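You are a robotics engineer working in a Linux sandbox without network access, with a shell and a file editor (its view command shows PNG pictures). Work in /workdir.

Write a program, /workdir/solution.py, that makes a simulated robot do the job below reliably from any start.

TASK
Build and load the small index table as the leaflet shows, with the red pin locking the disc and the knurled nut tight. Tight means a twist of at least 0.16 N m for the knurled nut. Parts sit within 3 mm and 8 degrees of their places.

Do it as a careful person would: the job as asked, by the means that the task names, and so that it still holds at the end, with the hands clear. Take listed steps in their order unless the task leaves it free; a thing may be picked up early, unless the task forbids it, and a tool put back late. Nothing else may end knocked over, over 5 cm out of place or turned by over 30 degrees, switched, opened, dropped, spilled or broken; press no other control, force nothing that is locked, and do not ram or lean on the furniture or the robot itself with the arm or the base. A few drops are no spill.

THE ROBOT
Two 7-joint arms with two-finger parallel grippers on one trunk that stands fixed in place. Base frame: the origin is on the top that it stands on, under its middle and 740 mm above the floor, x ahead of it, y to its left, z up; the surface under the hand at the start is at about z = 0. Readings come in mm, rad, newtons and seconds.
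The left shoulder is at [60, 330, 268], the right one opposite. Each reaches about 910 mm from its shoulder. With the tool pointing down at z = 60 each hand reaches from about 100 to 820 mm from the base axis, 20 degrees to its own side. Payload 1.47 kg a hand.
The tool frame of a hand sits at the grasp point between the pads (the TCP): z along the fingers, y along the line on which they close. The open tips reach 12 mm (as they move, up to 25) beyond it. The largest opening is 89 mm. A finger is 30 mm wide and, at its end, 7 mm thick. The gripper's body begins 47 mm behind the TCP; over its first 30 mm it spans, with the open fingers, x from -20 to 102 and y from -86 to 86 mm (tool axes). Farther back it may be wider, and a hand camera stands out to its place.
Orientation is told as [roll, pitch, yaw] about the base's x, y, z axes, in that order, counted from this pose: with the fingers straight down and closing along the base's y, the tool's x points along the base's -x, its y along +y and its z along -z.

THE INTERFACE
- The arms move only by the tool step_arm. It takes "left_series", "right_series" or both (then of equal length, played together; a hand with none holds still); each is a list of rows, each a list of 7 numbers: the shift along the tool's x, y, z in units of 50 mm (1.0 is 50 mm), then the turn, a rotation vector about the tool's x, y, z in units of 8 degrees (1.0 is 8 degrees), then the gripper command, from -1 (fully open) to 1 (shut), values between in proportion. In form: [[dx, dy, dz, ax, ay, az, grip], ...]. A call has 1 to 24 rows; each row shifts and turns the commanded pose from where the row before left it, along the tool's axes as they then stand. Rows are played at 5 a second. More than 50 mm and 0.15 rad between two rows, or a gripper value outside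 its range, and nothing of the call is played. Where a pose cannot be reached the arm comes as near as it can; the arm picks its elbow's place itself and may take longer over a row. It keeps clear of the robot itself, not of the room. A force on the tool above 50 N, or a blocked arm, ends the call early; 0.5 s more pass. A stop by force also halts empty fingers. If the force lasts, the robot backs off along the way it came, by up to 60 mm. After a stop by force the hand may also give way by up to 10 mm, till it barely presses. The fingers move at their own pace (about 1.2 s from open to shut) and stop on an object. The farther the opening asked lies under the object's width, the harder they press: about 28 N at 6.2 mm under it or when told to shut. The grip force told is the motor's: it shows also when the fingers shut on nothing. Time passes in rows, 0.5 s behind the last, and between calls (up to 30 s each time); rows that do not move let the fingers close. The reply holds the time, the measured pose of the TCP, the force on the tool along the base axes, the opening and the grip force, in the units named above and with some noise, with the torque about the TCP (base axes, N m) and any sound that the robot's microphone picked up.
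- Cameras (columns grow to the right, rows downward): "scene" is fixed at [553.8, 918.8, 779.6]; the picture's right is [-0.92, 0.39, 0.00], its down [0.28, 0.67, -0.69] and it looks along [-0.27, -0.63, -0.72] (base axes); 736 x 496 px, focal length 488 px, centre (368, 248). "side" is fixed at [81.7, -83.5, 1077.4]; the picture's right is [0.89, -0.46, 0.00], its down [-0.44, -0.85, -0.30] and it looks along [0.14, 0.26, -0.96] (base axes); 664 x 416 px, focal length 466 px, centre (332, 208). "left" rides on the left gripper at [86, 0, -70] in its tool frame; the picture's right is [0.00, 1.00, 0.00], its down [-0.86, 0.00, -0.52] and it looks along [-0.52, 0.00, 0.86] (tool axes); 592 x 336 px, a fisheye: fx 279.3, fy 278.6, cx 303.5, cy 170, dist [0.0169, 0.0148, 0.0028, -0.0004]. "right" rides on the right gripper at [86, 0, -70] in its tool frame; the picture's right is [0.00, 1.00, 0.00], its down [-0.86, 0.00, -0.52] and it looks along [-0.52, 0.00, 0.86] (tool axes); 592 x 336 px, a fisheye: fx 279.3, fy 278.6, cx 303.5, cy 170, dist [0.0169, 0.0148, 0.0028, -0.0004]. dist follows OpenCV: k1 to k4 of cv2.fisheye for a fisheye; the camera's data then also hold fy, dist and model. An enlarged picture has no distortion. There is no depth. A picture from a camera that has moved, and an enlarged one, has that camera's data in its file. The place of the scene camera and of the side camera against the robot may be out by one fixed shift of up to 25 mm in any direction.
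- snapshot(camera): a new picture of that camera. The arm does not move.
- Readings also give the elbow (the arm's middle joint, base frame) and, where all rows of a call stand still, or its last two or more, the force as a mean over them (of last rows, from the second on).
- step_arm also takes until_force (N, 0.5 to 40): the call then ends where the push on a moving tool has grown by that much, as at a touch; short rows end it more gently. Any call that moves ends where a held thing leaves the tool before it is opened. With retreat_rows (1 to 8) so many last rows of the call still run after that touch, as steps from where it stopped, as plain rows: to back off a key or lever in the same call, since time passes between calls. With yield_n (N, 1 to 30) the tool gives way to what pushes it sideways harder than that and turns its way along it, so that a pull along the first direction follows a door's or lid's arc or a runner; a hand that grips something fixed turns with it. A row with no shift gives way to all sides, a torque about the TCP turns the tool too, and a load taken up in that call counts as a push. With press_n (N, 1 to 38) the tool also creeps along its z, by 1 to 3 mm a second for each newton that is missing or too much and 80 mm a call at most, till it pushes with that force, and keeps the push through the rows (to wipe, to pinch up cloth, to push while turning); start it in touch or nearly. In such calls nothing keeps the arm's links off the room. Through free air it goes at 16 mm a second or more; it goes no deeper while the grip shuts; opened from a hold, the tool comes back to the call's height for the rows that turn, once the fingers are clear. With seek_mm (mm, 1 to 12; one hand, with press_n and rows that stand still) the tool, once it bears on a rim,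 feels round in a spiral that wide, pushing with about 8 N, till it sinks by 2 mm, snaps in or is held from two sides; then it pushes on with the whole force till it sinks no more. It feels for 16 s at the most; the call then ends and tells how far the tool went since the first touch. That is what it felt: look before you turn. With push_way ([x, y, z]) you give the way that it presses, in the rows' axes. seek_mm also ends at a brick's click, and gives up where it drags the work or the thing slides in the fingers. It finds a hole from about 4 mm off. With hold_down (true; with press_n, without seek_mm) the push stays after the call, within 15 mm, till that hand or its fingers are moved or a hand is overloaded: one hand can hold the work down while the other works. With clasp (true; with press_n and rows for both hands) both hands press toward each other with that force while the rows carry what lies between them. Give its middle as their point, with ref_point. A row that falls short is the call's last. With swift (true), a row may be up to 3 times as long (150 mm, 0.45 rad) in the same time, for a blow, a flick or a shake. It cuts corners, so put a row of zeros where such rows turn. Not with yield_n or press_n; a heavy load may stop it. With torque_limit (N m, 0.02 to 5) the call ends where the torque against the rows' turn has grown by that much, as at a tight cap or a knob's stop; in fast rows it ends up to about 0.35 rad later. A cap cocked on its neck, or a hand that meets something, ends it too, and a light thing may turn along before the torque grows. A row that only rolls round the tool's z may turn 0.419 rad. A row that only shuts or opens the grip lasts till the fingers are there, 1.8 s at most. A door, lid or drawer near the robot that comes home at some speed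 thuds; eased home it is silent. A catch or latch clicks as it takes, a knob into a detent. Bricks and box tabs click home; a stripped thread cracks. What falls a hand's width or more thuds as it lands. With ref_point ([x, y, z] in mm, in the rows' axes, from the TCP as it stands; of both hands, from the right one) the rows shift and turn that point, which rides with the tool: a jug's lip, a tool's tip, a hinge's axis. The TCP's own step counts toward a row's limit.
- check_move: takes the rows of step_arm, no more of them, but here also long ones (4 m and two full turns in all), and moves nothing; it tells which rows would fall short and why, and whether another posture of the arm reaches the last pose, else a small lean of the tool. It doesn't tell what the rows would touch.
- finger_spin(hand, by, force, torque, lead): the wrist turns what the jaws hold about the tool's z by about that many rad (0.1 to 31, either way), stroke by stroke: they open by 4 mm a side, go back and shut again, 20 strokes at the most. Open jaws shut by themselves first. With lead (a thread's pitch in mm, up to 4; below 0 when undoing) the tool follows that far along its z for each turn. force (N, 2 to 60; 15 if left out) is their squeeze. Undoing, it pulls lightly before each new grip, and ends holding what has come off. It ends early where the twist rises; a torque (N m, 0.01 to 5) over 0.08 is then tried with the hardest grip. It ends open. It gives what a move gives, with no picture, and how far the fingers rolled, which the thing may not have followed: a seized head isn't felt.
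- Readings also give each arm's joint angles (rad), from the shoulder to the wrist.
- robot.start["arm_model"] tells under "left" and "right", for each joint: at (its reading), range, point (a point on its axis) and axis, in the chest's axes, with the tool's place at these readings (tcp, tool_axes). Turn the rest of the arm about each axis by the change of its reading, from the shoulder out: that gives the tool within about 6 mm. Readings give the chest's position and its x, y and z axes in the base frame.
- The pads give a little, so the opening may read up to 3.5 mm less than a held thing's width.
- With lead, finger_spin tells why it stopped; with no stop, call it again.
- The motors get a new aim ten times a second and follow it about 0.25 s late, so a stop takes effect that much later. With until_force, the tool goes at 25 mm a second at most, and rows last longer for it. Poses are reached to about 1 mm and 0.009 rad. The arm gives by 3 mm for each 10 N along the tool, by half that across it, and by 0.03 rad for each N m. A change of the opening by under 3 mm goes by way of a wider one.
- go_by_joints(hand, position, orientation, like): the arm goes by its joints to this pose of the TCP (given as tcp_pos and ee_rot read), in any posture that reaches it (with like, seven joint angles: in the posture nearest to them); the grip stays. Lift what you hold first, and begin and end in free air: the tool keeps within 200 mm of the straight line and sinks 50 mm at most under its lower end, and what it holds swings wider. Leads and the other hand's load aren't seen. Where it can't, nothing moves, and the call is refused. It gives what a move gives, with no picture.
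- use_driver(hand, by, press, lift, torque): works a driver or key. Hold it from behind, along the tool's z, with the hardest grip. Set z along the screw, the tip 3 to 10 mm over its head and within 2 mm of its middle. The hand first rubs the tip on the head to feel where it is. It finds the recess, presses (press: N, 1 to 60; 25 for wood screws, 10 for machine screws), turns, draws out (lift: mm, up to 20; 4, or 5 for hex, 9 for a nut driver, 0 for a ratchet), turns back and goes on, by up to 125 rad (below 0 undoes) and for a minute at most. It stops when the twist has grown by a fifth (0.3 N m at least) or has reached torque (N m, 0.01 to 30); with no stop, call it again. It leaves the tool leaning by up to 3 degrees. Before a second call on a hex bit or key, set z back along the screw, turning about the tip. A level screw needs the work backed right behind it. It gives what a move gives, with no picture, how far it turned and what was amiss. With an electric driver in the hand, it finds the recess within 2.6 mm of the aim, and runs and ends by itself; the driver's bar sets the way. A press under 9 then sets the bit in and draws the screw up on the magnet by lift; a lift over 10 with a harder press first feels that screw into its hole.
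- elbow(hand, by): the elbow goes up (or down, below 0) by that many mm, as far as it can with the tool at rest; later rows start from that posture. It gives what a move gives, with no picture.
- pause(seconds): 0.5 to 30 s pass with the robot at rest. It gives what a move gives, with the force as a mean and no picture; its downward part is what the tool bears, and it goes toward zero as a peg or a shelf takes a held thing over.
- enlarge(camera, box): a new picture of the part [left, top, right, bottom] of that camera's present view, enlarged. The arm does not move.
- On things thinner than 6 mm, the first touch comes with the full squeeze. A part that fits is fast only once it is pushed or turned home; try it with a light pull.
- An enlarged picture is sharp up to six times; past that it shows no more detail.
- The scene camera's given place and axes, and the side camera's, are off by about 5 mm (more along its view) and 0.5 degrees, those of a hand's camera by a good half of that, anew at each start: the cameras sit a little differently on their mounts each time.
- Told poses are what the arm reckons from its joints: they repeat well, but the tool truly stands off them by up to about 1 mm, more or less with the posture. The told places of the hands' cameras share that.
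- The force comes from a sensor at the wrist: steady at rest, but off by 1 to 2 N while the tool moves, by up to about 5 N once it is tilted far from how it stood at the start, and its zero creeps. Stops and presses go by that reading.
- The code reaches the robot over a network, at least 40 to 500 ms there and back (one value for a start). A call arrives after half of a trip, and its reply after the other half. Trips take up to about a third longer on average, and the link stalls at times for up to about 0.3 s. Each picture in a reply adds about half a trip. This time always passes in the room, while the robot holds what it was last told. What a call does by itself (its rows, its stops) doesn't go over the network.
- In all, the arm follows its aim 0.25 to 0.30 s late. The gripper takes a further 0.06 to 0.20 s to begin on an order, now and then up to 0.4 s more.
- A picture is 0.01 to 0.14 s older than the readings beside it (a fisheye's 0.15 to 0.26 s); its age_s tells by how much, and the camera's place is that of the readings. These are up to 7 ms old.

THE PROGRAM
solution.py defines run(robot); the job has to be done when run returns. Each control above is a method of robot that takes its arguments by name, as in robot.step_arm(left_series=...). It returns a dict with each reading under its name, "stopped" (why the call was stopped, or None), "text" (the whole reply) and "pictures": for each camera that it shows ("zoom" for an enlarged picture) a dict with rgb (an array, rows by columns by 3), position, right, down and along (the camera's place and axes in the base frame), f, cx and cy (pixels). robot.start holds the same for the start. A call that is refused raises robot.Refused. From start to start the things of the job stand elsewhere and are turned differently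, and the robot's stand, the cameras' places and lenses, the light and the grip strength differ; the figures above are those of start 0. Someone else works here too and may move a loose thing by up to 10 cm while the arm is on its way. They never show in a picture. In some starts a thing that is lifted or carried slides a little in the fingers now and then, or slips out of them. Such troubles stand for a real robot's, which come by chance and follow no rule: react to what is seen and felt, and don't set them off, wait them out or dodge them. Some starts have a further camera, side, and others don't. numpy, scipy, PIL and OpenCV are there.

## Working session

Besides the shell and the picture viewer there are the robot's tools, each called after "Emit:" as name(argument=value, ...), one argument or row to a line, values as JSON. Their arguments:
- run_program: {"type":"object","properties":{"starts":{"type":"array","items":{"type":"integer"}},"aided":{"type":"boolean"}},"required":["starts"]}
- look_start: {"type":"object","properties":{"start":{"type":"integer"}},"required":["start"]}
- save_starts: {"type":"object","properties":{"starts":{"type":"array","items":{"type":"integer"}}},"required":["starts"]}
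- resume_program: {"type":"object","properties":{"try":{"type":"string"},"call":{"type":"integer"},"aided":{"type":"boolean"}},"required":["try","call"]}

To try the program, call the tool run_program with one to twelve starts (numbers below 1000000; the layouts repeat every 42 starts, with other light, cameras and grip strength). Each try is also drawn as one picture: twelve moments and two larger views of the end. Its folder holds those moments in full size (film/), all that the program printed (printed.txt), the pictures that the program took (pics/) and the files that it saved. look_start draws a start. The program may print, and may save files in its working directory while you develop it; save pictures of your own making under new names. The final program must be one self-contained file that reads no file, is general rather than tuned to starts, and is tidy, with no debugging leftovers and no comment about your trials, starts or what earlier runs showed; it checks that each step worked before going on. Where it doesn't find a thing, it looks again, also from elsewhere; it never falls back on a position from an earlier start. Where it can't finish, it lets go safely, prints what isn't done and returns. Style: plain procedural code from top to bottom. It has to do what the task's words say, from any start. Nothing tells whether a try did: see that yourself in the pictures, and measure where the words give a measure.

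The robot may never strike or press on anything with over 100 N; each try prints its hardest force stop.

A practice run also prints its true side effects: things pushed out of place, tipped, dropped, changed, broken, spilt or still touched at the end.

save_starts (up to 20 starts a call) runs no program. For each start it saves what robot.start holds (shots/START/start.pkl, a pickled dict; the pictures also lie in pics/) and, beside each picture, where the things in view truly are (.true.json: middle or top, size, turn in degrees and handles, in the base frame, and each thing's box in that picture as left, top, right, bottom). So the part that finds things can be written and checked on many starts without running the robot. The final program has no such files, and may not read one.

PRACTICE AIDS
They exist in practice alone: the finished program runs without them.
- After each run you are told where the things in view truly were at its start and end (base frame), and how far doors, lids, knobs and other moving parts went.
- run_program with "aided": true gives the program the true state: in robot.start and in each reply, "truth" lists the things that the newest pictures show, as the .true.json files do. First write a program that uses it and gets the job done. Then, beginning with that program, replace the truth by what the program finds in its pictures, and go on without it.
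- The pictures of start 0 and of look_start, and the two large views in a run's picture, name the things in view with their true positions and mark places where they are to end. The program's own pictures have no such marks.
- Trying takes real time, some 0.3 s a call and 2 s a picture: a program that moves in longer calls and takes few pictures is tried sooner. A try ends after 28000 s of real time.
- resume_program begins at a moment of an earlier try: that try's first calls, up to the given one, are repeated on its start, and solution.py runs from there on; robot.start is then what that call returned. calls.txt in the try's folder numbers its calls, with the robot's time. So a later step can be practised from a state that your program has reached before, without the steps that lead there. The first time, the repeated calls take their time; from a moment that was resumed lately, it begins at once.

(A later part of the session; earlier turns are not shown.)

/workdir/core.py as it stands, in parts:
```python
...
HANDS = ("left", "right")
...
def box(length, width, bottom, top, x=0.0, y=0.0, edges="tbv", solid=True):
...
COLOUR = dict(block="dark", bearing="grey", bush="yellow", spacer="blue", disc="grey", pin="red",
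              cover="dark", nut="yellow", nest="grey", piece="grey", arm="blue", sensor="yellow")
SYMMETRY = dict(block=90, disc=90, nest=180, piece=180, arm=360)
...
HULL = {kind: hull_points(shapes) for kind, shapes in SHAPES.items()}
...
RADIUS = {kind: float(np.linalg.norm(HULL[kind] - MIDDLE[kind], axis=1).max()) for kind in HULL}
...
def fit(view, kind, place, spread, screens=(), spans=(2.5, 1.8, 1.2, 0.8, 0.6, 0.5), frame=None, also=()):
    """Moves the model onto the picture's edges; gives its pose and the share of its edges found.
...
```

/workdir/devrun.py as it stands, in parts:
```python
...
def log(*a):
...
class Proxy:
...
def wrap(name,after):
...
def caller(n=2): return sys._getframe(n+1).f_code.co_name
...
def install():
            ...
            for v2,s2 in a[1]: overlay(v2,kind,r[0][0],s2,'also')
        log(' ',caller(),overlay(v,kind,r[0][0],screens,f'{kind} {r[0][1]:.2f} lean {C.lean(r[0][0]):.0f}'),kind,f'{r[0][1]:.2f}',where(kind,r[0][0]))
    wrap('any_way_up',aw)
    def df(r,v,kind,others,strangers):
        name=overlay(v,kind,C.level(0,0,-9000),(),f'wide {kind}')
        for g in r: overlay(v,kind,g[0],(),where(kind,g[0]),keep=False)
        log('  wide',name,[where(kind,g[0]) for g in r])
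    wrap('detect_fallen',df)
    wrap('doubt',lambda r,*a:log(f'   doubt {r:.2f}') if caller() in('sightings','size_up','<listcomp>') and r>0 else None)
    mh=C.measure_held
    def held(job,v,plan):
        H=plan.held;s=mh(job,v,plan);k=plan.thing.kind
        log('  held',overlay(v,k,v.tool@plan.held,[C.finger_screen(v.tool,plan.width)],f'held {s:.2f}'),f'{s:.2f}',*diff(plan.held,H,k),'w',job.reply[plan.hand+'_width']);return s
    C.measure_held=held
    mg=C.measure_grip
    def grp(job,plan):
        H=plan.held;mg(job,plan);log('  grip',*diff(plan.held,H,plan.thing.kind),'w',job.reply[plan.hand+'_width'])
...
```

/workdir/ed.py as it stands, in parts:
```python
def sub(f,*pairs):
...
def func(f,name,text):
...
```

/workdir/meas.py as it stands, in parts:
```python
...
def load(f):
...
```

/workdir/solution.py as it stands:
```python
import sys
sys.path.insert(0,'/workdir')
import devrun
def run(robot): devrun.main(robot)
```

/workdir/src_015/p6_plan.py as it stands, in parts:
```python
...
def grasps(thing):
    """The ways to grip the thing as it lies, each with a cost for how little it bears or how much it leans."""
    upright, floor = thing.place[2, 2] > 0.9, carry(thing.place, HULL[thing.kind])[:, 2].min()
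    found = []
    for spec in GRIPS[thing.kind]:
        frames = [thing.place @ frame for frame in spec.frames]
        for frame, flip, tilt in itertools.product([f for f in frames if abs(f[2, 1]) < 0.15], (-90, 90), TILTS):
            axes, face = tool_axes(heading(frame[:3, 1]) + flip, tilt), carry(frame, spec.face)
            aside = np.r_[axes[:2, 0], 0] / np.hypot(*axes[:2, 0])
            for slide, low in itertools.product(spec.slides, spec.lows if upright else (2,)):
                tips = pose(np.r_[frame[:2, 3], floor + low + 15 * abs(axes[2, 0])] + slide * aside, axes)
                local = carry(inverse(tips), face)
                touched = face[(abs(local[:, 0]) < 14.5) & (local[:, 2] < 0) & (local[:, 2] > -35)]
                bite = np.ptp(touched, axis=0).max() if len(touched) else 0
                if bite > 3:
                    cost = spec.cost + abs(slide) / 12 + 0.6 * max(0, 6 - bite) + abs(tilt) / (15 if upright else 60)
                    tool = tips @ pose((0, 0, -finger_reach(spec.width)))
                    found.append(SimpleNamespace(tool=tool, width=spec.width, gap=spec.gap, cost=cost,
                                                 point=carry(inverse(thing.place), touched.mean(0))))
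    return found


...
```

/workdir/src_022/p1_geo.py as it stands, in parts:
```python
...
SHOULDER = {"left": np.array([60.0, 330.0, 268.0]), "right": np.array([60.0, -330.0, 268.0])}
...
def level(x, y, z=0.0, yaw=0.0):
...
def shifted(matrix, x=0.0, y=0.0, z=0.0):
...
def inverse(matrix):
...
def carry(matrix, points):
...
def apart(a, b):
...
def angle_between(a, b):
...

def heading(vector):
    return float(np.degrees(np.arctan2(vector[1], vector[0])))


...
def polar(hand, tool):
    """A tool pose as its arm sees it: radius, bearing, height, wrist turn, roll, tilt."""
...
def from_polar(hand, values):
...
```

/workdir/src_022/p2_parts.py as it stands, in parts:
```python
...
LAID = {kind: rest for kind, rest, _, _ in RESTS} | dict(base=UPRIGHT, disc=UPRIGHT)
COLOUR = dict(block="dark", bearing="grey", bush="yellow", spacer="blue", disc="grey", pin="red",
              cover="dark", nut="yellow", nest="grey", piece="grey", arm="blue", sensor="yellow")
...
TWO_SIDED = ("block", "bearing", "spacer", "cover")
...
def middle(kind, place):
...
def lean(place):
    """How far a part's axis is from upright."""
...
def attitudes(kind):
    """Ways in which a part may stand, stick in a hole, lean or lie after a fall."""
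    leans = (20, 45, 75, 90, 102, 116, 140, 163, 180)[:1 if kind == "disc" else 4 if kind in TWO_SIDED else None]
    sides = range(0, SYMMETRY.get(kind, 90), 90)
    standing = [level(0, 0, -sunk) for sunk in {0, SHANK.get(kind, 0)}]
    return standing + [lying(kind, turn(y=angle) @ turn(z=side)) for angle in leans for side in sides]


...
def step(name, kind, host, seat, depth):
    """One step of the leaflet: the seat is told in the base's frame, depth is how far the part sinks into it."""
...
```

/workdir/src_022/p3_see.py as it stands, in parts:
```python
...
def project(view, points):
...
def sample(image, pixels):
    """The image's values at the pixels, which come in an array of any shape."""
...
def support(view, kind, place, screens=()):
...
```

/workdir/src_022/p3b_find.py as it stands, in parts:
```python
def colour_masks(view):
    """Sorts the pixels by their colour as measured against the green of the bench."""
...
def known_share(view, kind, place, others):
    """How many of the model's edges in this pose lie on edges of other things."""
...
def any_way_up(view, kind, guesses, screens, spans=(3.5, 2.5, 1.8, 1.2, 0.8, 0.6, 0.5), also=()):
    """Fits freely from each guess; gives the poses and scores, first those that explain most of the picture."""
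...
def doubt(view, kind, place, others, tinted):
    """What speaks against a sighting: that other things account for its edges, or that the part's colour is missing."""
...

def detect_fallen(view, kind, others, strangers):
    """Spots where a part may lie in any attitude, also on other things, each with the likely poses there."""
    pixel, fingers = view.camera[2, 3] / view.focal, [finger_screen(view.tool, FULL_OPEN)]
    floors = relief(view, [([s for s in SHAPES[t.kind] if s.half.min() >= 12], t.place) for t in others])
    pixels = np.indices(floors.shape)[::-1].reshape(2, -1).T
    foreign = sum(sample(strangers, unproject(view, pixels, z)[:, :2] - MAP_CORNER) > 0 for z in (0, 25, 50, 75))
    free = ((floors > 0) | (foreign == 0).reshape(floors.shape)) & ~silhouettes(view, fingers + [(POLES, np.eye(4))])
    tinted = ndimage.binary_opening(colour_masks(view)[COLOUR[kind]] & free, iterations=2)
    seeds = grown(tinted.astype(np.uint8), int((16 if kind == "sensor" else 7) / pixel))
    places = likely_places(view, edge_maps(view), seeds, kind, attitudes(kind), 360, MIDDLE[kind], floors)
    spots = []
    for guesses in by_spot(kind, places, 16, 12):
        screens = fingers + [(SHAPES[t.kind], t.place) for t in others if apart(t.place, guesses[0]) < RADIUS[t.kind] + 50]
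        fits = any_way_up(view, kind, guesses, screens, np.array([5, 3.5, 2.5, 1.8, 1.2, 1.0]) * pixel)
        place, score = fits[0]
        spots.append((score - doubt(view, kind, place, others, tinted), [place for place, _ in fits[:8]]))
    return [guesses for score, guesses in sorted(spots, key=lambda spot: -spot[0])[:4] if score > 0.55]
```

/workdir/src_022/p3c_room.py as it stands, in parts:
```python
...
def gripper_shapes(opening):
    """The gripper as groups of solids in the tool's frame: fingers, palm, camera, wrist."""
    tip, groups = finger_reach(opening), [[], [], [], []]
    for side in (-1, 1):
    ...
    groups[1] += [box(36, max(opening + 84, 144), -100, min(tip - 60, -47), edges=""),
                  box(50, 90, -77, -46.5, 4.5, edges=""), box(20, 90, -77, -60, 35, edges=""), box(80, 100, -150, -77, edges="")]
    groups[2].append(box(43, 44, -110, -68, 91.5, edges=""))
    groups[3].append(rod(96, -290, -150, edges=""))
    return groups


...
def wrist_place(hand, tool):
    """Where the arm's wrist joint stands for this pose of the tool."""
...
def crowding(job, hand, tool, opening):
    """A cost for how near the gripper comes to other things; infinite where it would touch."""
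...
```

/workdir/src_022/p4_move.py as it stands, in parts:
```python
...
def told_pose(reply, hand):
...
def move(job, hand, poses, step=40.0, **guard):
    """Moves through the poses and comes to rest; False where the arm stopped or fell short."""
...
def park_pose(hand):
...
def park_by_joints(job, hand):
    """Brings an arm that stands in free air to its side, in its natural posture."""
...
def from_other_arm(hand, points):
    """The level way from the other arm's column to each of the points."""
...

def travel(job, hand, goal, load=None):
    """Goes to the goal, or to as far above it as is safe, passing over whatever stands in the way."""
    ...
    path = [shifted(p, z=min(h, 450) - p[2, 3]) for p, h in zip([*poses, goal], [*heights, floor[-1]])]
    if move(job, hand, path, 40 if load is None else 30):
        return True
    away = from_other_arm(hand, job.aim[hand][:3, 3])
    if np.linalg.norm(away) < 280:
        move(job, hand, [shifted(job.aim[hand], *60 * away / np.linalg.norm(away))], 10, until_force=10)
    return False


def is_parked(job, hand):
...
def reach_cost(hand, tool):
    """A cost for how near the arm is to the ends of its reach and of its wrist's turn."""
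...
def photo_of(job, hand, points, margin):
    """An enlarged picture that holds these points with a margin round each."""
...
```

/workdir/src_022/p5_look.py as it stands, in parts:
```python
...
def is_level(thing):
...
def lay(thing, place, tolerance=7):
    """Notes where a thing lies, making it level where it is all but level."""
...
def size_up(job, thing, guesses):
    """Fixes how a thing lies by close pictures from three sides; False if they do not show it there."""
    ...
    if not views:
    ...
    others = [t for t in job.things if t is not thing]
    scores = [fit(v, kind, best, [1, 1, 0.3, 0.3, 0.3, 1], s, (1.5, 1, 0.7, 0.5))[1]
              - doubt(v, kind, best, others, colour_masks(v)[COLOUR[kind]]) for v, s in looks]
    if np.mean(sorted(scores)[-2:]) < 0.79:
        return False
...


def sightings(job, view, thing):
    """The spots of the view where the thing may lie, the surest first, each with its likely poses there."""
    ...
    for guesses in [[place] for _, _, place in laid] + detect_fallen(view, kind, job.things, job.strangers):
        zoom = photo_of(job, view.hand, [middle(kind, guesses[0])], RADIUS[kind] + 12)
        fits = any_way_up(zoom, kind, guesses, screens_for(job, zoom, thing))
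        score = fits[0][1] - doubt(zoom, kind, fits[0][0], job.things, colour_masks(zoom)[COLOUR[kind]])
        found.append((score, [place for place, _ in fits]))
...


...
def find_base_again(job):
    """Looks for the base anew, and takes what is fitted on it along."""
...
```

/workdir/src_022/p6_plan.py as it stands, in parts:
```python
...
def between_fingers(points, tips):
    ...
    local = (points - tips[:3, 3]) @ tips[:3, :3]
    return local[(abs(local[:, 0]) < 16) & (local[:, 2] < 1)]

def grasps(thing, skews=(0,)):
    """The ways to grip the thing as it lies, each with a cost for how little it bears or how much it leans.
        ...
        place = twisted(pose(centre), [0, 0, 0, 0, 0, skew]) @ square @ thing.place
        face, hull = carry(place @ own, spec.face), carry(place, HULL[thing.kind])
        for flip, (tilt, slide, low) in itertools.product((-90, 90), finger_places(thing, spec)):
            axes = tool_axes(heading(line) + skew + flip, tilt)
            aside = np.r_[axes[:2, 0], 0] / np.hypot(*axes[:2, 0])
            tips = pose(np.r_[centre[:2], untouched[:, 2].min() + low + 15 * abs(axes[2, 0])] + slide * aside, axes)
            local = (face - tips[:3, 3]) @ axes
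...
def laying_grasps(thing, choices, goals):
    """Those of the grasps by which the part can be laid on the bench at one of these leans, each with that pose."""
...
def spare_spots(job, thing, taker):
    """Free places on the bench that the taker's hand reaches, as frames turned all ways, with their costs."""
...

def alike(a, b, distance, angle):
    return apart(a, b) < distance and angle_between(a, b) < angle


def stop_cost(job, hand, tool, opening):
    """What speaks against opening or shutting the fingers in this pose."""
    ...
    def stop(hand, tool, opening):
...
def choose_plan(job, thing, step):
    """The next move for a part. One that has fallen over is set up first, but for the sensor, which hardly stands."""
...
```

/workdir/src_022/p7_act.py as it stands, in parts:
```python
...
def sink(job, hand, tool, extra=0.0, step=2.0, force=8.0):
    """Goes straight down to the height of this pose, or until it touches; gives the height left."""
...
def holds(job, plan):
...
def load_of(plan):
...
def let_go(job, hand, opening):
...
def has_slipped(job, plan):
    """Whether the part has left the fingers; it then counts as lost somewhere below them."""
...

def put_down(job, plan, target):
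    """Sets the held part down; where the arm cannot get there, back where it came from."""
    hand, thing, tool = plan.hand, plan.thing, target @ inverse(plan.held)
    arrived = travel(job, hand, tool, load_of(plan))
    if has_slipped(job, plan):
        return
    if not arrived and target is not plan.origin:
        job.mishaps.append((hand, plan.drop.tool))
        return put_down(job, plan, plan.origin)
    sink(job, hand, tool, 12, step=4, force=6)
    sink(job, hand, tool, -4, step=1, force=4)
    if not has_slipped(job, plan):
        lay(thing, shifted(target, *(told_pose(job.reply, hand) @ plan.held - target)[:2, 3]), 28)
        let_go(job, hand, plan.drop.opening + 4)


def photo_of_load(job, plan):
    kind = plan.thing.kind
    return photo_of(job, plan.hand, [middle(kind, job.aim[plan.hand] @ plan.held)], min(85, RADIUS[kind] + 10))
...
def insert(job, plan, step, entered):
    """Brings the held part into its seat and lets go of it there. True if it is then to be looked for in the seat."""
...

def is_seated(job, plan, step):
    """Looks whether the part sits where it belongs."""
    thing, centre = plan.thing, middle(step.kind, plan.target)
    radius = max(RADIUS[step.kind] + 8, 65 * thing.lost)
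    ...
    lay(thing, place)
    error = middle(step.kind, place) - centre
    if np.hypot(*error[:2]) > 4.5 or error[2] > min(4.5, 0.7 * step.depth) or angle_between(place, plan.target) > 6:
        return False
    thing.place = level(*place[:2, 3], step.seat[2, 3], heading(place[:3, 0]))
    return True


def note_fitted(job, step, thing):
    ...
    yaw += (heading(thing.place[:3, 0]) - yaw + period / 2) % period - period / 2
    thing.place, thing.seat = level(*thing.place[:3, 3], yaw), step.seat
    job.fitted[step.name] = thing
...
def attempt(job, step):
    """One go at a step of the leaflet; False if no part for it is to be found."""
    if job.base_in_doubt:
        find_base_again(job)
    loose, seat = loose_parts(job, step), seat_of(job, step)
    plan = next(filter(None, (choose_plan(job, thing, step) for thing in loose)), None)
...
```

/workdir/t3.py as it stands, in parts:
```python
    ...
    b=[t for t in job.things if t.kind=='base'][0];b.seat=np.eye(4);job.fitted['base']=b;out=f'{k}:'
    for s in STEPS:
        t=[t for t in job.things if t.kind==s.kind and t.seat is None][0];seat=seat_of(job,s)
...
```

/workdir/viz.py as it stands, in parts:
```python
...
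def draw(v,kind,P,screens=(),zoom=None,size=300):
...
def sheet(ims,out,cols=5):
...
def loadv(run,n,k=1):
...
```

```bash
cd /workdir; awk -F'[][ ]' '$2>=920 && $2<=930 || $2>=994 && $2<=1004' runs/023_start50/log.txt | cut -c1-190; grep -h "is_seated v" runs/023_*/log.txt | sed -E 's/\[ */[/g' | awk '{k=$5; s=$6; gsub(/[][]/,""); z=$9; n[k]++; if(!(k in lo)||z<lo[k])lo[k]=z; if(!(k in hi)||z>hi[k])hi[k]=z; if(!(k in ms)||s<ms[k])ms[k]=s} END{for(k in n)print k,n[k],"z",lo[k],hi[k],"minscore",ms[k]}'
```

```text
[920 2095s]  FAIL insert
[920 2095s] == 13 test piece 2
[922 2095s]  plan piece [ 321. -135.   11.]  left relay=False w=12 pick [533. -61. 164.   0.] c=1.4 drop [432. -45.  40.   0.] c=0.8 price=2.2 held=[ 0.  34.9]
[925 2098s]   take v224 piece 1.00 [-0.8  -0.07 -0.03] [ 0.    0.   -0.08]
[927 2105s]   stop: stopped in row 9 (left hand): as much as [-0.8  0.3  0.3] w 23.3 
[927 2105s]   sink to 0 left 14.3 xy [0.05 0.56] F [-0.8  0.3  0.3]
[929 2108s]  FAIL take
[929 2108s] == 13 test piece 2
[994 2244s]  FAIL insert
[994 2244s] == 13 test piece 2
[996 2244s]  plan piece [ 318. -137.   11.]  right relay=False w=12 pick [322.  37.  66.   0.] c=1.0 drop [465.  49. 305.   0.] c=3.2 price=4.2 held=[ 0.  34.9]
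[999 2248s]   take v231 piece 1.00 [-0.18 -1.08 -0.01] [-0.   -0.   -0.13]
[1001 2254s]   stop: stopped in row 9 (right hand): as much as [ 0.2  1.1 -0.6] w 23.3 
[1001 2254s]   sink to 0 left 14.6 xy [0.33 0.38] F [ 0.2  1.1 -0.6]
[1003 2257s]  FAIL take
[1003 2257s] == 13 test piece 2
spacer 12 z -1.41 0.96 minscore 0.98
nut 11 z -0.87 1.06 minscore 0.92
block 12 z -1. 1.27 minscore 1.00
arm 10 z -1.44 1.03 minscore 0.94
bush 12 z -2.57 0.94 minscore 0.99
sensor 10 z -0.92 0.47 minscore 1.00
pin 12 z -1.51 2.23 minscore 0.93
bearing 12 z -1.36 0.98 minscore 0.95
nest 44 z -1.37 1.74 minscore 0.95
disc 12 z -1.38 0.96 minscore 0.95
piece 43 z -0.14 4.9 minscore 0.77
cover 11 z -1.35 0.9 minscore 0.97
```

```bash
cd /workdir; awk -F'[][ ]' '$2>=204 && $2<=212 || $2>=352 && $2<=364' runs/023_start60/log.txt | cut -c1-190; cat ov2.py; python3 ov2.py 4 400 023_start50:223 224 231 023_start44:22
```

```text
[207 452s]  plan pin [248. -13.  11.]  right relay=False w=22 pick [387.  61. 208. -12.] c=4.5 drop [581.  63. 253.  78.] c=0.4 price=6.6 held=[-41.4  27.9]
[211 462s]   take v028 pin 1.00 [ 1.59  5.95 -0.01] [ 0.   -0.   -0.27]
[211 462s]  FAIL take
[211 462s] == 5 red pin
[354 887s]  plan nest [ 478. -155.    6.]  right relay=False w=50 pick [443.  25. 117.   0.] c=0.0 drop [643.  65. 296.   0.] c=5.4 price=9.6 held=[22.  25.1]
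[358 896s]   take v047 nest 1.00 [ 2.11 -5.42  1.46] [-0.    0.   -0.09]
[358 896s]  FAIL take
[358 896s] == 8 nest block 1
[360 896s]  plan nest [ 480. -160.    6.]  right relay=False w=50 pick [442.  24. 118.   0.] c=0.0 drop [643.  65. 296.   0.] c=5.4 price=9.2 held=[22.  25.1]
[363 899s]   take v048 nest 1.00 [-0.24  0.56  1.51] [ 0.    0.   -0.05]
import sys,cv2,numpy as np,glob
# ov2.py cols size run:n run:n ...
c=int(sys.argv[1]);s=int(sys.argv[2]);I=[]
for a in sys.argv[3:]:
    if ':' in a: r,a=a.split(':');d=glob.glob('/workdir/runs/'+r+'*')[0]
    I.append(cv2.resize(cv2.imread(f'{d}/v{int(a):03d}.jpg'),(s,s),interpolation=cv2.INTER_AREA))
while len(I)%c:I.append(I[0]*0)
cv2.imwrite('/workdir/pics/ov.png',np.vstack([np.hstack(I[i:i+c]) for i in range(0,len(I),c)]))
```

View /workdir/pics/ov.png

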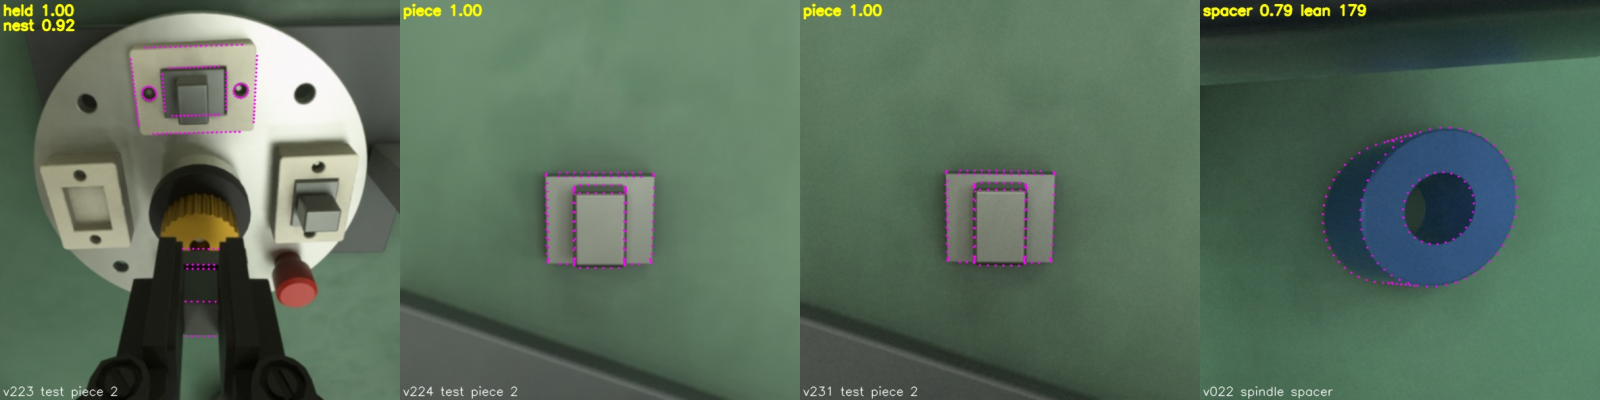

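```bash
cd /workdir; cat > /tmp/e.py <<'E'
import sys;sys.path.insert(0,'/workdir')
from ed import *
func('src/p3b_find.py','doubt','''
def trust(view, kind, place, score, others, tinted):
    """A fit's score, less what speaks against it: other things account for its edges, or its colour is missing."""
    known = known_share(view, kind, place, others)
    colour = sample(tinted, project(view, carry(place, HULL[kind]))).mean()
    own = 1 - (1 - score) / (1 - np.clip(known - 0.2, 0, 0.6))
    return own - max(0.0, known - 0.55) - max(0.0, (0.1 if kind == "sensor" else 0.3) - colour)
''')
sub('src/p3b_find.py','score - doubt(view, kind, place, others, tinted)','trust(view, kind, place, score, others, tinted)')
sub('src/p5_look.py','''    scores = [fit(v, kind, best, [1, 1, 0.3, 0.3, 0.3, 1], s, (1.5, 1, 0.7, 0.5))[1]
              - doubt(v, kind, best, others, colour_masks(v)[COLOUR[kind]]) for v, s in looks]
''','''    scores = [trust(v, kind, *fit(v, kind, best, [1, 1, 0.3, 0.3, 0.3, 1], s, (1.5, 1, 0.7, 0.5)), others,
                    colour_masks(v)[COLOUR[kind]]) for v, s in looks]
''','fits[0][1] - doubt(zoom, kind, fits[0][0], job.things, colour_masks(zoom)[COLOUR[kind]])','trust(zoom, kind, *fits[0], job.things, colour_masks(zoom)[COLOUR[kind]])')
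sub('src/p3c_room.py','box(80, 100, -150, -77, edges="")','box(104, 104, -150, -77, edges="")')
func('src/p4_move.py','sweep','''
def roomy(values, most=700):
    """The same pose in polar terms, at a radius where the arm has room to turn the tool."""
    flange = 247 * np.sin(np.radians(values[5])) * np.cos(np.radians(values[3]))
    return np.r_[max(min(values[0], most, 700 - flange), 260, 270 - flange), values[1:]]


def sweep(hand, start, goal):
    """Poses from start to goal round the shoulder, without the wrist passing its stop."""
    a, b = polar(hand, start), polar(hand, goal)
    stations = [a, b]
    if abs(a[3] - b[3]) > 15 or abs(a[1] - b[1]) > 15 or abs(a[5] - b[5]) > 8:
        wide_a, wide_b = (roomy(end, 420 if abs(a[1] - b[1]) > 15 else 700) for end in (a, b))
        stations[1:1] = [roomy(values) for values in np.linspace(wide_a, wide_b, int(abs(a[3] - b[3]) / 45) + 2)]
    poses = [start]
    for u, v in zip(stations, stations[1:]):
        d = v - u
        length = np.linalg.norm([d[0], np.radians(d[1]) * max(u[0], v[0]), d[2]])
        count = int(np.ceil(max(length / 28, np.hypot(d[1] + d[3], d[5]) / 7, abs(d[4]) / 7) - 1e-6))
        poses += [from_polar(hand, u + d * k / count) for k in range(1, count + 1)]
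    return poses
''')
sub('src/p4_move.py','''    if move(job, hand, path, 40 if load is None else 30):
        return True
    away = from_other_arm(hand, job.aim[hand][:3, 3])
    if np.linalg.norm(away) < 280:
        move(job, hand, [shifted(job.aim[hand], *60 * away / np.linalg.norm(away))], 10, until_force=10)
    return False
''','''    if move(job, hand, path, 40 if load is None else 30):
        return True
    if not job.reply["stopped"] and alike(job.aim[hand], path[-1], 15, 5) and move(job, hand, path[-1:]):
        return True
    make_room(job, hand)
    return False
''','''def travel(job''','''def make_room(job, hand):
    """Draws an arm that has fallen short away from the column that may hem it in."""
    tool = job.aim[hand]
    for away, limit in ((from_other_arm(hand, tool[:3, 3]), 280), ((wrist_place(hand, tool) - SHOULDER[hand])[:2], 170)):
        if np.linalg.norm(away) < limit:
            move(job, hand, [shifted(tool, *60 * away / np.linalg.norm(away), 15)], 10, until_force=10)
            return


def travel(job''')
func('src/p4_move.py','park','''
def park(job, hand, load=None):
    for lowest in (250, 250, 250, 180):
        if not travel(job, hand, park_pose(hand), load):
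            move(job, hand, [shifted(job.aim[hand], z=max(0, 270 - job.aim[hand][2, 3]))], 10, until_force=10)
        if job.aim[hand][2, 3] > lowest:
            park_by_joints(job, hand)
        if is_parked(job, hand):
            return True
    return False
''')
sub('src/p6_plan.py','''def alike(a, b, distance, angle):
    return apart(a, b) < distance and angle_between(a, b) < angle


''','','''        face, hull = carry(place @ own, spec.face), carry(place, HULL[thing.kind])
''','''        face, hull = carry(place @ own, spec.face), carry(place, HULL[thing.kind])
        floor = max(untouched[:, 2].min(), -np.inf if is_level(thing) else face[:, 2].min() - 8)
''','untouched[:, 2].min() + low + 15','floor + low + 15')
sub('src/p1_geo.py','''def heading(''','''def alike(a, b, distance, angle):
    return apart(a, b) < distance and angle_between(a, b) < angle


def heading(''')
func('src/p7_act.py','put_down','''
def put_down(job, plan, target):
    """Sets the held part down; where the arm cannot get there, back where it came from."""
    hand, thing = plan.hand, plan.thing
    for count, target in enumerate((target, target, plan.origin)):
        if count == 1:
            job.mishaps.append((hand, plan.drop.tool))
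            park(job, hand, load_of(plan))
        if not holds(job, plan) or travel(job, hand, target @ inverse(plan.held), load_of(plan)):
            break
    if has_slipped(job, plan):
        return
    sink(job, hand, target @ inverse(plan.held), 12, step=4, force=6)
    sink(job, hand, target @ inverse(plan.held), -4, step=1, force=4)
    if not has_slipped(job, plan):
        lay(thing, shifted(target, *(told_pose(job.reply, hand) @ plan.held - target)[:2, 3]), 28)
        let_go(job, hand, plan.drop.opening + 4)
''')
sub('src/p7_act.py','''        if not holds(job, plan) or travel(job, hand, target @ inverse(plan.held), load_of(plan)):
            break
    if has_slipped(job, plan):
        return
''','''        arrived = holds(job, plan) and travel(job, hand, target @ inverse(plan.held), load_of(plan))
        if has_slipped(job, plan):
            return
        if arrived:
            break
''','''def is_seated(job, plan, step):
    """Looks whether the part sits where it belongs."""
''','''def is_home(thing, target, step):
    error = middle(step.kind, thing.place) - middle(step.kind, target)
    askew = angle_between(thing.place, target) if step.kind in SYMMETRY else lean(thing.place)
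    return np.hypot(*error[:2]) < 4.5 and error[2] < min(4.5, 0.6 * step.depth) and askew < 6


def is_seated(job, plan, step):
    """Looks whether the part sits where it belongs, and in doubt looks again from more sides."""
''','''    error = middle(step.kind, place) - centre
    if np.hypot(*error[:2]) > 4.5 or error[2] > min(4.5, 0.7 * step.depth) or angle_between(place, plan.target) > 6:
        return False
    thing.place = level(*place[:2, 3], step.seat[2, 3], heading(place[:3, 0]))
    return True
''','''    if not is_home(thing, plan.target, step):
        thing.lost = not size_up(job, thing, [place, plan.target])
    return not thing.lost and is_home(thing, plan.target, step)
''','thing.place, thing.seat = level(*thing.place[:3, 3], yaw), step.seat','thing.place, thing.seat = level(*thing.place[:2, 3], step.seat[2, 3], yaw), step.seat',
'''    if job.base_in_doubt:
        find_base_again(job)
''','''    if abs(job.reply[job.hand + "_joint angles"][2]) > 1.2:
        park(job, job.hand)
    if job.base_in_doubt:
        find_base_again(job)
''')
sub('devrun.py',"""wrap('doubt',lambda r,*a:log(f'   doubt {r:.2f}') if caller() in('sightings','size_up','<listcomp>') and r>0 else None)""","""wrap('trust',lambda r,v,k,P,s,*a:log(f'   trust {s:.2f} > {r:.2f}') if caller() in('sightings','size_up','<listcomp>') and (r<s-0.01 or caller()=='size_up') else None)""")
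E
python3 /tmp/e.py && python3 build.py; A=200 N=14 ./dr.sh 019_start6 | cut -c1-170;  A=150 N=14 ./dr.sh 019_start9 | cut -c1-170; grep -n "wide" runs/019_start6/log.txt | grep -A12 -m1 disc | cut -c1-200;  grep -n "wide" runs/019_start9/log.txt | grep -A8 -m1 disc | cut -c1-200
```

```text
# 019_start6
214 size_up v031 bush 0.97 [294.1 86.7 27.1] lean 1
216 plan bush [294 87 27] lean 0 left w=21 0 0 price=4.3
237 is_seated v035 1.00
237 Fitted: lock bush
251 DROP spacer [291 162 136]
267 size_up v041 spacer 1.00 [290.6 161.5 23.2] lean 1
272 plan spacer [291 161 23] lean 0 right w=28 0 0 price=1.2
293 is_seated v045 1.00
293 Fitted: spindle spacer
313 DROP disc [267 135 144]
373 FAIL look_again
378 END done 4
# 019_start9
163 DROP bearing [315 24 144]
181 size_up v034 bearing 1.00 [306.6 30.4 18.4] lean 33
183 plan bearing [307 30 18] lean 33 left relay w=42 32 -2 price=3.6 to lean 1
199 plan bearing [176 69 7] left w=42 0 0 price=2.6
220 is_seated v039 0.99
220 Fitted: thrust bearing
235 DROP bush [231 -35 98]
269 size_up v047 bush 0.94 [240 45.8 6.4] lean 77
274 plan bush [240 46 6] lean 77 right relay w=21 0 76 price=7.8 to lean 1
290 plan bush [130 85 11] right w=21 0 0 price=1.6
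310 is_seated v052 1.00
310 Fitted: lock bush
324 DROP spacer [270 -16 111]
341 size_up v060 spacer 1.00 [270.3 -16.6 23.5] lean 1
```

```bash
cd /workdir; for s in 6 9; do awk '/INJECTED drop disc/{on=1} on' runs/019_start$s/log.txt | grep -e wide -e sightings -e size_up | head -8 | cut -c1-200; done
```

```text
[318 600s]   wide v048 []
[318 600s]   wide v048 []
[321 614s]   wide v049 []
[321 614s]   wide v049 []
[325 632s]   wide v050 []
[325 632s]   wide v050 []
[330 656s]   wide v051 []
[330 656s]   wide v051 []
[384 665s]   wide v067 []
[384 665s]   wide v067 ['[288.7   6.2  57.6] lean 26']
[385 665s]   sightings v068 disc 0.65 [289.    5.5  57. ] lean 28
[388 682s]   wide v069 []
[388 682s]   wide v069 ['[287.9   7.1  58.4] lean 26']
[389 682s]   sightings v070 disc 0.64 [288.5   6.3  58. ] lean 27
[393 703s]   wide v071 []
[393 703s]   wide v071 ['[290.6   6.7  57.6] lean 23']
```

```bash
cd /workdir; python3 ov2.py 4 400 019_start6:48 49 019_start9:67 68
```

```text
(no output)
```

View /workdir/pics/ov.png

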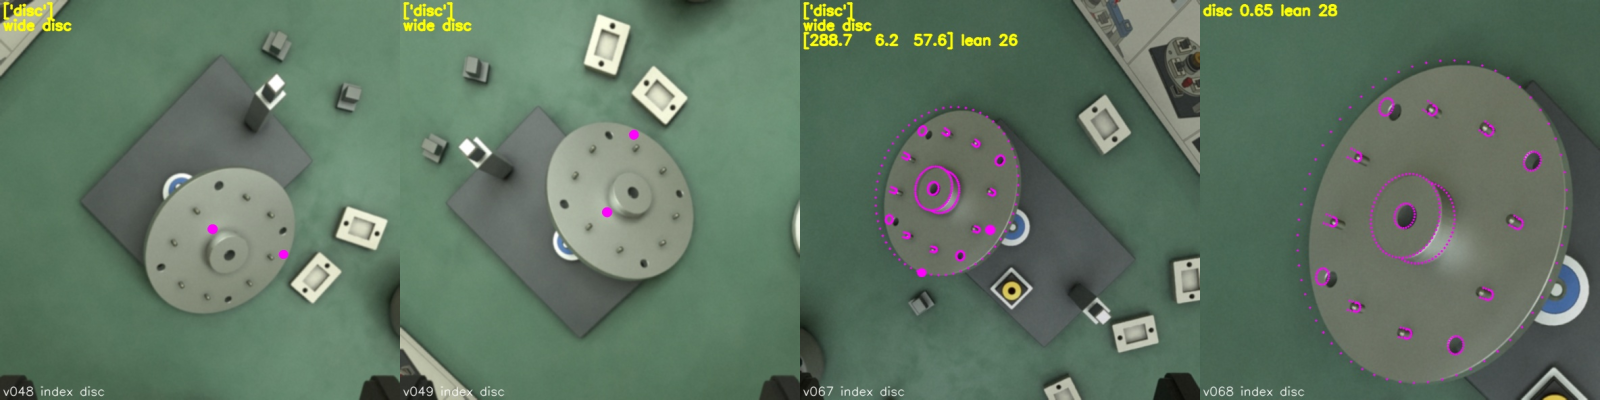

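```bash
cd /workdir; cat > /tmp/e.py <<'E'
import sys;sys.path.insert(0,'/workdir')
from ed import *
sub('src/p2_parts.py','''    leans = (20, 45, 75, 90, 102, 116, 140, 163, 180)[:1 if kind == "disc" else 4 if kind in TWO_SIDED else None]
    sides = range(0, SYMMETRY.get(kind, 90), 90)
''','''    leans = (20, 45, 75, 90, 102, 116, 140, 163, 180)[:4 if kind in TWO_SIDED else None]
    leans, sides = (9, 18, 27, 36, 45) if kind == "wheel" else leans, range(0, SYMMETRY.get(kind, 90), 90)
''','disc="grey", pin','disc="grey", wheel="grey", pin')
sub('src/p3b_find.py','''def detect_fallen(view, kind, others, strangers):
    """Spots where a part may lie in any attitude, also on other things, each with the likely poses there."""
''','''def disc_poses(view, wheel, screens):
    """The turns of the disc about its own axis that best suit the picture, once its rim and hub are found."""
    for _ in range(2):
        wheel = any_way_up(view, "wheel", [wheel], screens, (8, 6, 4, 3, 2, 1.5))[0][0]
    spins = [wheel @ level(0, 0, 0, yaw) for yaw in range(0, 90, 5)]
    return [place for place, _ in any_way_up(view, "disc", spins, screens, (4, 3, 2, 1.5, 1.2))[:3]]


def detect_fallen(view, kind, others, strangers):
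    """Spots where a part may lie in any attitude, also on other things, each with the likely poses there."""
    kind = "wheel" if kind == "disc" else kind
''','''        spots.append((trust(view, kind, place, score, others, tinted), [place for place, _ in fits[:8]]))
''','''        score = trust(view, kind, place, score, others, tinted)
        if score > 0.55:
            spots.append((score, disc_poses(view, place, screens) if kind == "wheel" else [p for p, _ in fits[:8]]))
''','[guesses for score, guesses in sorted(spots, key=lambda spot: -spot[0])[:4] if score > 0.55]','[guesses for _, guesses in sorted(spots, key=lambda spot: -spot[0])[:4]]')
E
python3 /tmp/e.py && python3 build.py; cat > t12.py <<'E'
from viz import *
import time
ims=[]
for run,ns in (('019_start6',(48,49,50)),('019_start9',(67,69,71))):
    job=pickle.load(open(sorted(glob.glob(f'runs/{run}/state4_*'))[0],'rb'))[0]
    others=[t for t in job.things if t.kind!='disc']
    for n in ns:
        v=loadv(run,n,2);t0=time.time();R=detect_fallen(v,'disc',others,job.strangers)
        print(run,n,[(middle('disc',g[0]).round().tolist(),round(lean(g[0])),round(support(v,'disc',g[0]),2)) for g in R],round(time.time()-t0))
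        ims.append(draw(v,'disc',R[0][0] if R else level(0,0,-900),size=400))
sheet(ims,'pics/ov.png',3)
E
OMP_NUM_THREADS=1 python3 t12.py
```

```text
019_start6 48 [([227.0, 135.0, 55.0], 33, 0.86)] 8
019_start6 49 [([229.0, 135.0, 56.0], 33, 0.87)] 8
019_start6 50 [([227.0, 133.0, 56.0], 33, 0.85)] 7
019_start9 67 [([290.0, 4.0, 54.0], 33, 0.89), ([290.0, 4.0, 54.0], 33, 0.89)] 10
019_start9 69 [([289.0, 5.0, 55.0], 33, 0.88), ([288.0, 8.0, 50.0], 3, 0.5)] 10
019_start9 71 [([291.0, 5.0, 55.0], 33, 0.87), ([291.0, 5.0, 55.0], 33, 0.88), ([291.0, 5.0, 55.0], 33, 0.88)] 9
```

```bash
cd /workdir; cat > t13.py <<'E'
from viz import *
import time,core
core.reachable=lambda *a,**k:True
for run,n in (('019_start6',48),('019_start9',67)):
    job=pickle.load(open(sorted(glob.glob(f'runs/{run}/state4_*'))[0],'rb'))[0]
    others=[t for t in job.things if t.kind!='disc'];d=[t for t in job.things if t.kind=='disc'][0]
    v=loadv(run,n,2);R=detect_fallen(v,'disc',others,job.strangers)
    lay(d,R[0][0],5);t0=time.time();p=choose_plan(job,d,STEPS[4])
    print(run,p and (p.hand,polar(p.hand,p.pick.tool).round(),polar(p.hand,p.drop.tool).round(),p.price,middle('disc',p.target).round(),lean(p.target),p.held.round(2)),time.time()-t0)
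E
OMP_NUM_THREADS=1 python3 t13.py
```

```text
019_start6 None 1.2569429874420166
019_start9 ('right', array([411.,  57.,  77., 237.,   0., -22.]), array([572.,  62.,  37., 298.,   0.,  10.]), np.float64(3.639112263737382), array([325., 175.,  12.]), 0.7051748630936051, array([[ 0.98, -0.  ,  0.19, -3.64],
       [-0.  , -1.  ,  0.  , -0.  ],
       [ 0.19, -0.  , -0.98, 36.14],
       [ 0.  ,  0.  ,  0.  ,  1.  ]])) 0.35457396507263184
```

```bash
cd /workdir; cat >> t13.py <<'E'
    if p is None:
        G=grasps(d);L=laying_grasps(d,G,[0]);print(len(G),len(L),len(spare_spots(job,d,'left')),len(spare_spots(job,d,'right')))
        for g in sorted(L,key=lambda g:g.cost)[:12]:
            print(round(g.cost,1),[(polar(h,g.tool).round().tolist(),reach_cost(h,g.tool),crowding(job,h,g.tool,g.width+g.play+11)) for h in HANDS])
        print(sorted({(s[0,3],s[1,3]) for s,c in spare_spots(job,d,'left')}))
        cv2.imwrite('pics/ov.png',cv2.resize(np.clip(job.heights[...,0]*3+(job.heights[...,0]>0)*60,0,255).astype(np.uint8).T[::-1,::-1],None,fx=.5,fy=.5))
E
OMP_NUM_THREADS=1 python3 t13.py | sed 's/np.float64//g'| head -16
```

```text
019_start6 None 1.2448046207427979
0 0 60 0
[((280.0), (310.0)), ((340.0), (385.0)), ((385.0), (355.0)), ((475.0), (505.0)), ((490.0), (565.0))]
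019_start9 ('right', array([411.,  57.,  77., 237.,   0., -22.]), array([572.,  62.,  37., 298.,   0.,  10.]), (3.639112263737382), array([325., 175.,  12.]), 0.7051748630936051, array([[ 0.98, -0.  ,  0.19, -3.64],
       [-0.  , -1.  ,  0.  , -0.  ],
       [ 0.19, -0.  , -0.98, 36.14],
       [ 0.  ,  0.  ,  0.  ,  1.  ]])) 0.3539009094238281
```

```bash
cd /workdir; cat > /tmp/e.py <<'E'
import sys;sys.path.insert(0,'/workdir')
from ed import *
sub('src/p6_plan.py','local[(abs(local[:, 0]) < 16) & (local[:, 2] < 1)]','local[(abs(local[:, 0]) < 16) & (abs(local[:, 1]) < 52) & (local[:, 2] < 1)]')
sub('src/p5_look.py','''        zoom = photo_of(job, view.hand, [middle(kind, guesses[0])], RADIUS[kind] + 12)
''','''        if not on_station(middle(kind, guesses[0])):
            continue
        zoom = photo_of(job, view.hand, [middle(kind, guesses[0])], RADIUS[kind] + 12)
''','def sightings(','''def on_station(point):
    return point[1] > -700 and any(np.linalg.norm((point - SHOULDER[hand])[:2]) < 690 for hand in HANDS)


def sightings(''')
E
python3 /tmp/e.py && python3 build.py; OMP_NUM_THREADS=1 python3 t13.py | sed 's/np.float64//g'| head -16; sed -i 's/for s in STEPS:/for s in [s for s in STEPS if any(t.kind==s.kind for t in job.things)]:/' t3.py;  (OMP_NUM_THREADS=1 python3 t3.py 0 1 3 4 5 7 > /tmp/a.txt &  OMP_NUM_THREADS=1 python3 t3.py 9 10 12 15 17 > /tmp/b.txt; wait); cat /tmp/a.txt /tmp/b.txt
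```

```text
019_start6 ('left', array([247., -52.,  77., 229.,   0.,  12.]), array([326.,   4.,  38.,  86.,   0., -22.]), (6.887399109751518), array([385., 355.,  12.]), 0.7705444182762942, array([[-0.9 ,  0.24, -0.36, 14.24],
       [ 0.26,  0.97, -0.  ,  0.  ],
       [ 0.35, -0.09, -0.93, 34.52],
       [ 0.  ,  0.  ,  0.  ,  1.  ]])) 0.3484492301940918
019_start9 ('right', array([411.,  57.,  77., 237.,   0., -22.]), array([572.,  62.,  37., 298.,   0.,  10.]), (3.639112263737382), array([325., 175.,  12.]), 0.7051748630936051, array([[ 0.98, -0.  ,  0.19, -3.64],
       [-0.  , -1.  ,  0.  , -0.  ],
       [ 0.19, -0.  , -0.98, 36.14],
       [ 0.  ,  0.  ,  0.  ,  1.  ]])) 0.36543989181518555
0: bush $10 1s; nest $11 0s; nest $15 0s; time 3
1: pin relay $6 1s; nut relay $6 0s; nest $10 0s; time 4
3: pin relay $3 0s; nest $11 0s; time 3
4: nest $9 0s; time 3
5: bush $8 1s; pin relay $2 0s; nest $11 0s; nest $11 0s; arm $9 0s; time 4
7: bearing $8 1s; bush $10 1s; pin relay $10 0s; nut relay $6 0s; nest relay $6 0s; time 5
9: block $11 0s; bush $8 1s; pin relay $10 0s; nest $9 0s; piece $9 0s; time 4
10: nest $10 0s; time 3
12: block $13 0s; nest relay $4 0s; nest relay $3 0s; nest $12 0s; time 4
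15: cover $8 0s; nut relay $4 0s; nest relay $5 0s; nest relay $5 0s; time 4
17: bush $8 1s; cover $9 0s; nest $10 0s; nest $9 0s; test piece 4 NONE; time 3
```

```bash
cd /workdir; python3 - <<'E'
import pickle
T,st=pickle.load(open('pics/room17.pkl','rb'));print([(t.kind,t.place[:2,3].round().tolist()) for t in T if t.kind=='piece'])
E
cat sol_drops.py
```

```text
[('piece', [143.0, -132.0]), ('piece', [315.0, -531.0]), ('piece', [374.0, -294.0]), ('piece', [10.0, 290.0])]
import sys,os
sys.path.insert(0,'/workdir')
import devrun
def run(robot):
    s=int(os.getcwd().split('start')[-1])
    devrun.main(robot,drops=[['block','bearing','bush','spacer','disc','pin','arm','sensor'],['spacer','pin','cover','nut','nest','piece','sensor'],['bush','nut','nest','piece','arm','sensor']][s%3])
```

```bash
cd /workdir; cp sol_drops.py solution.py
```

```text
(no output)
```

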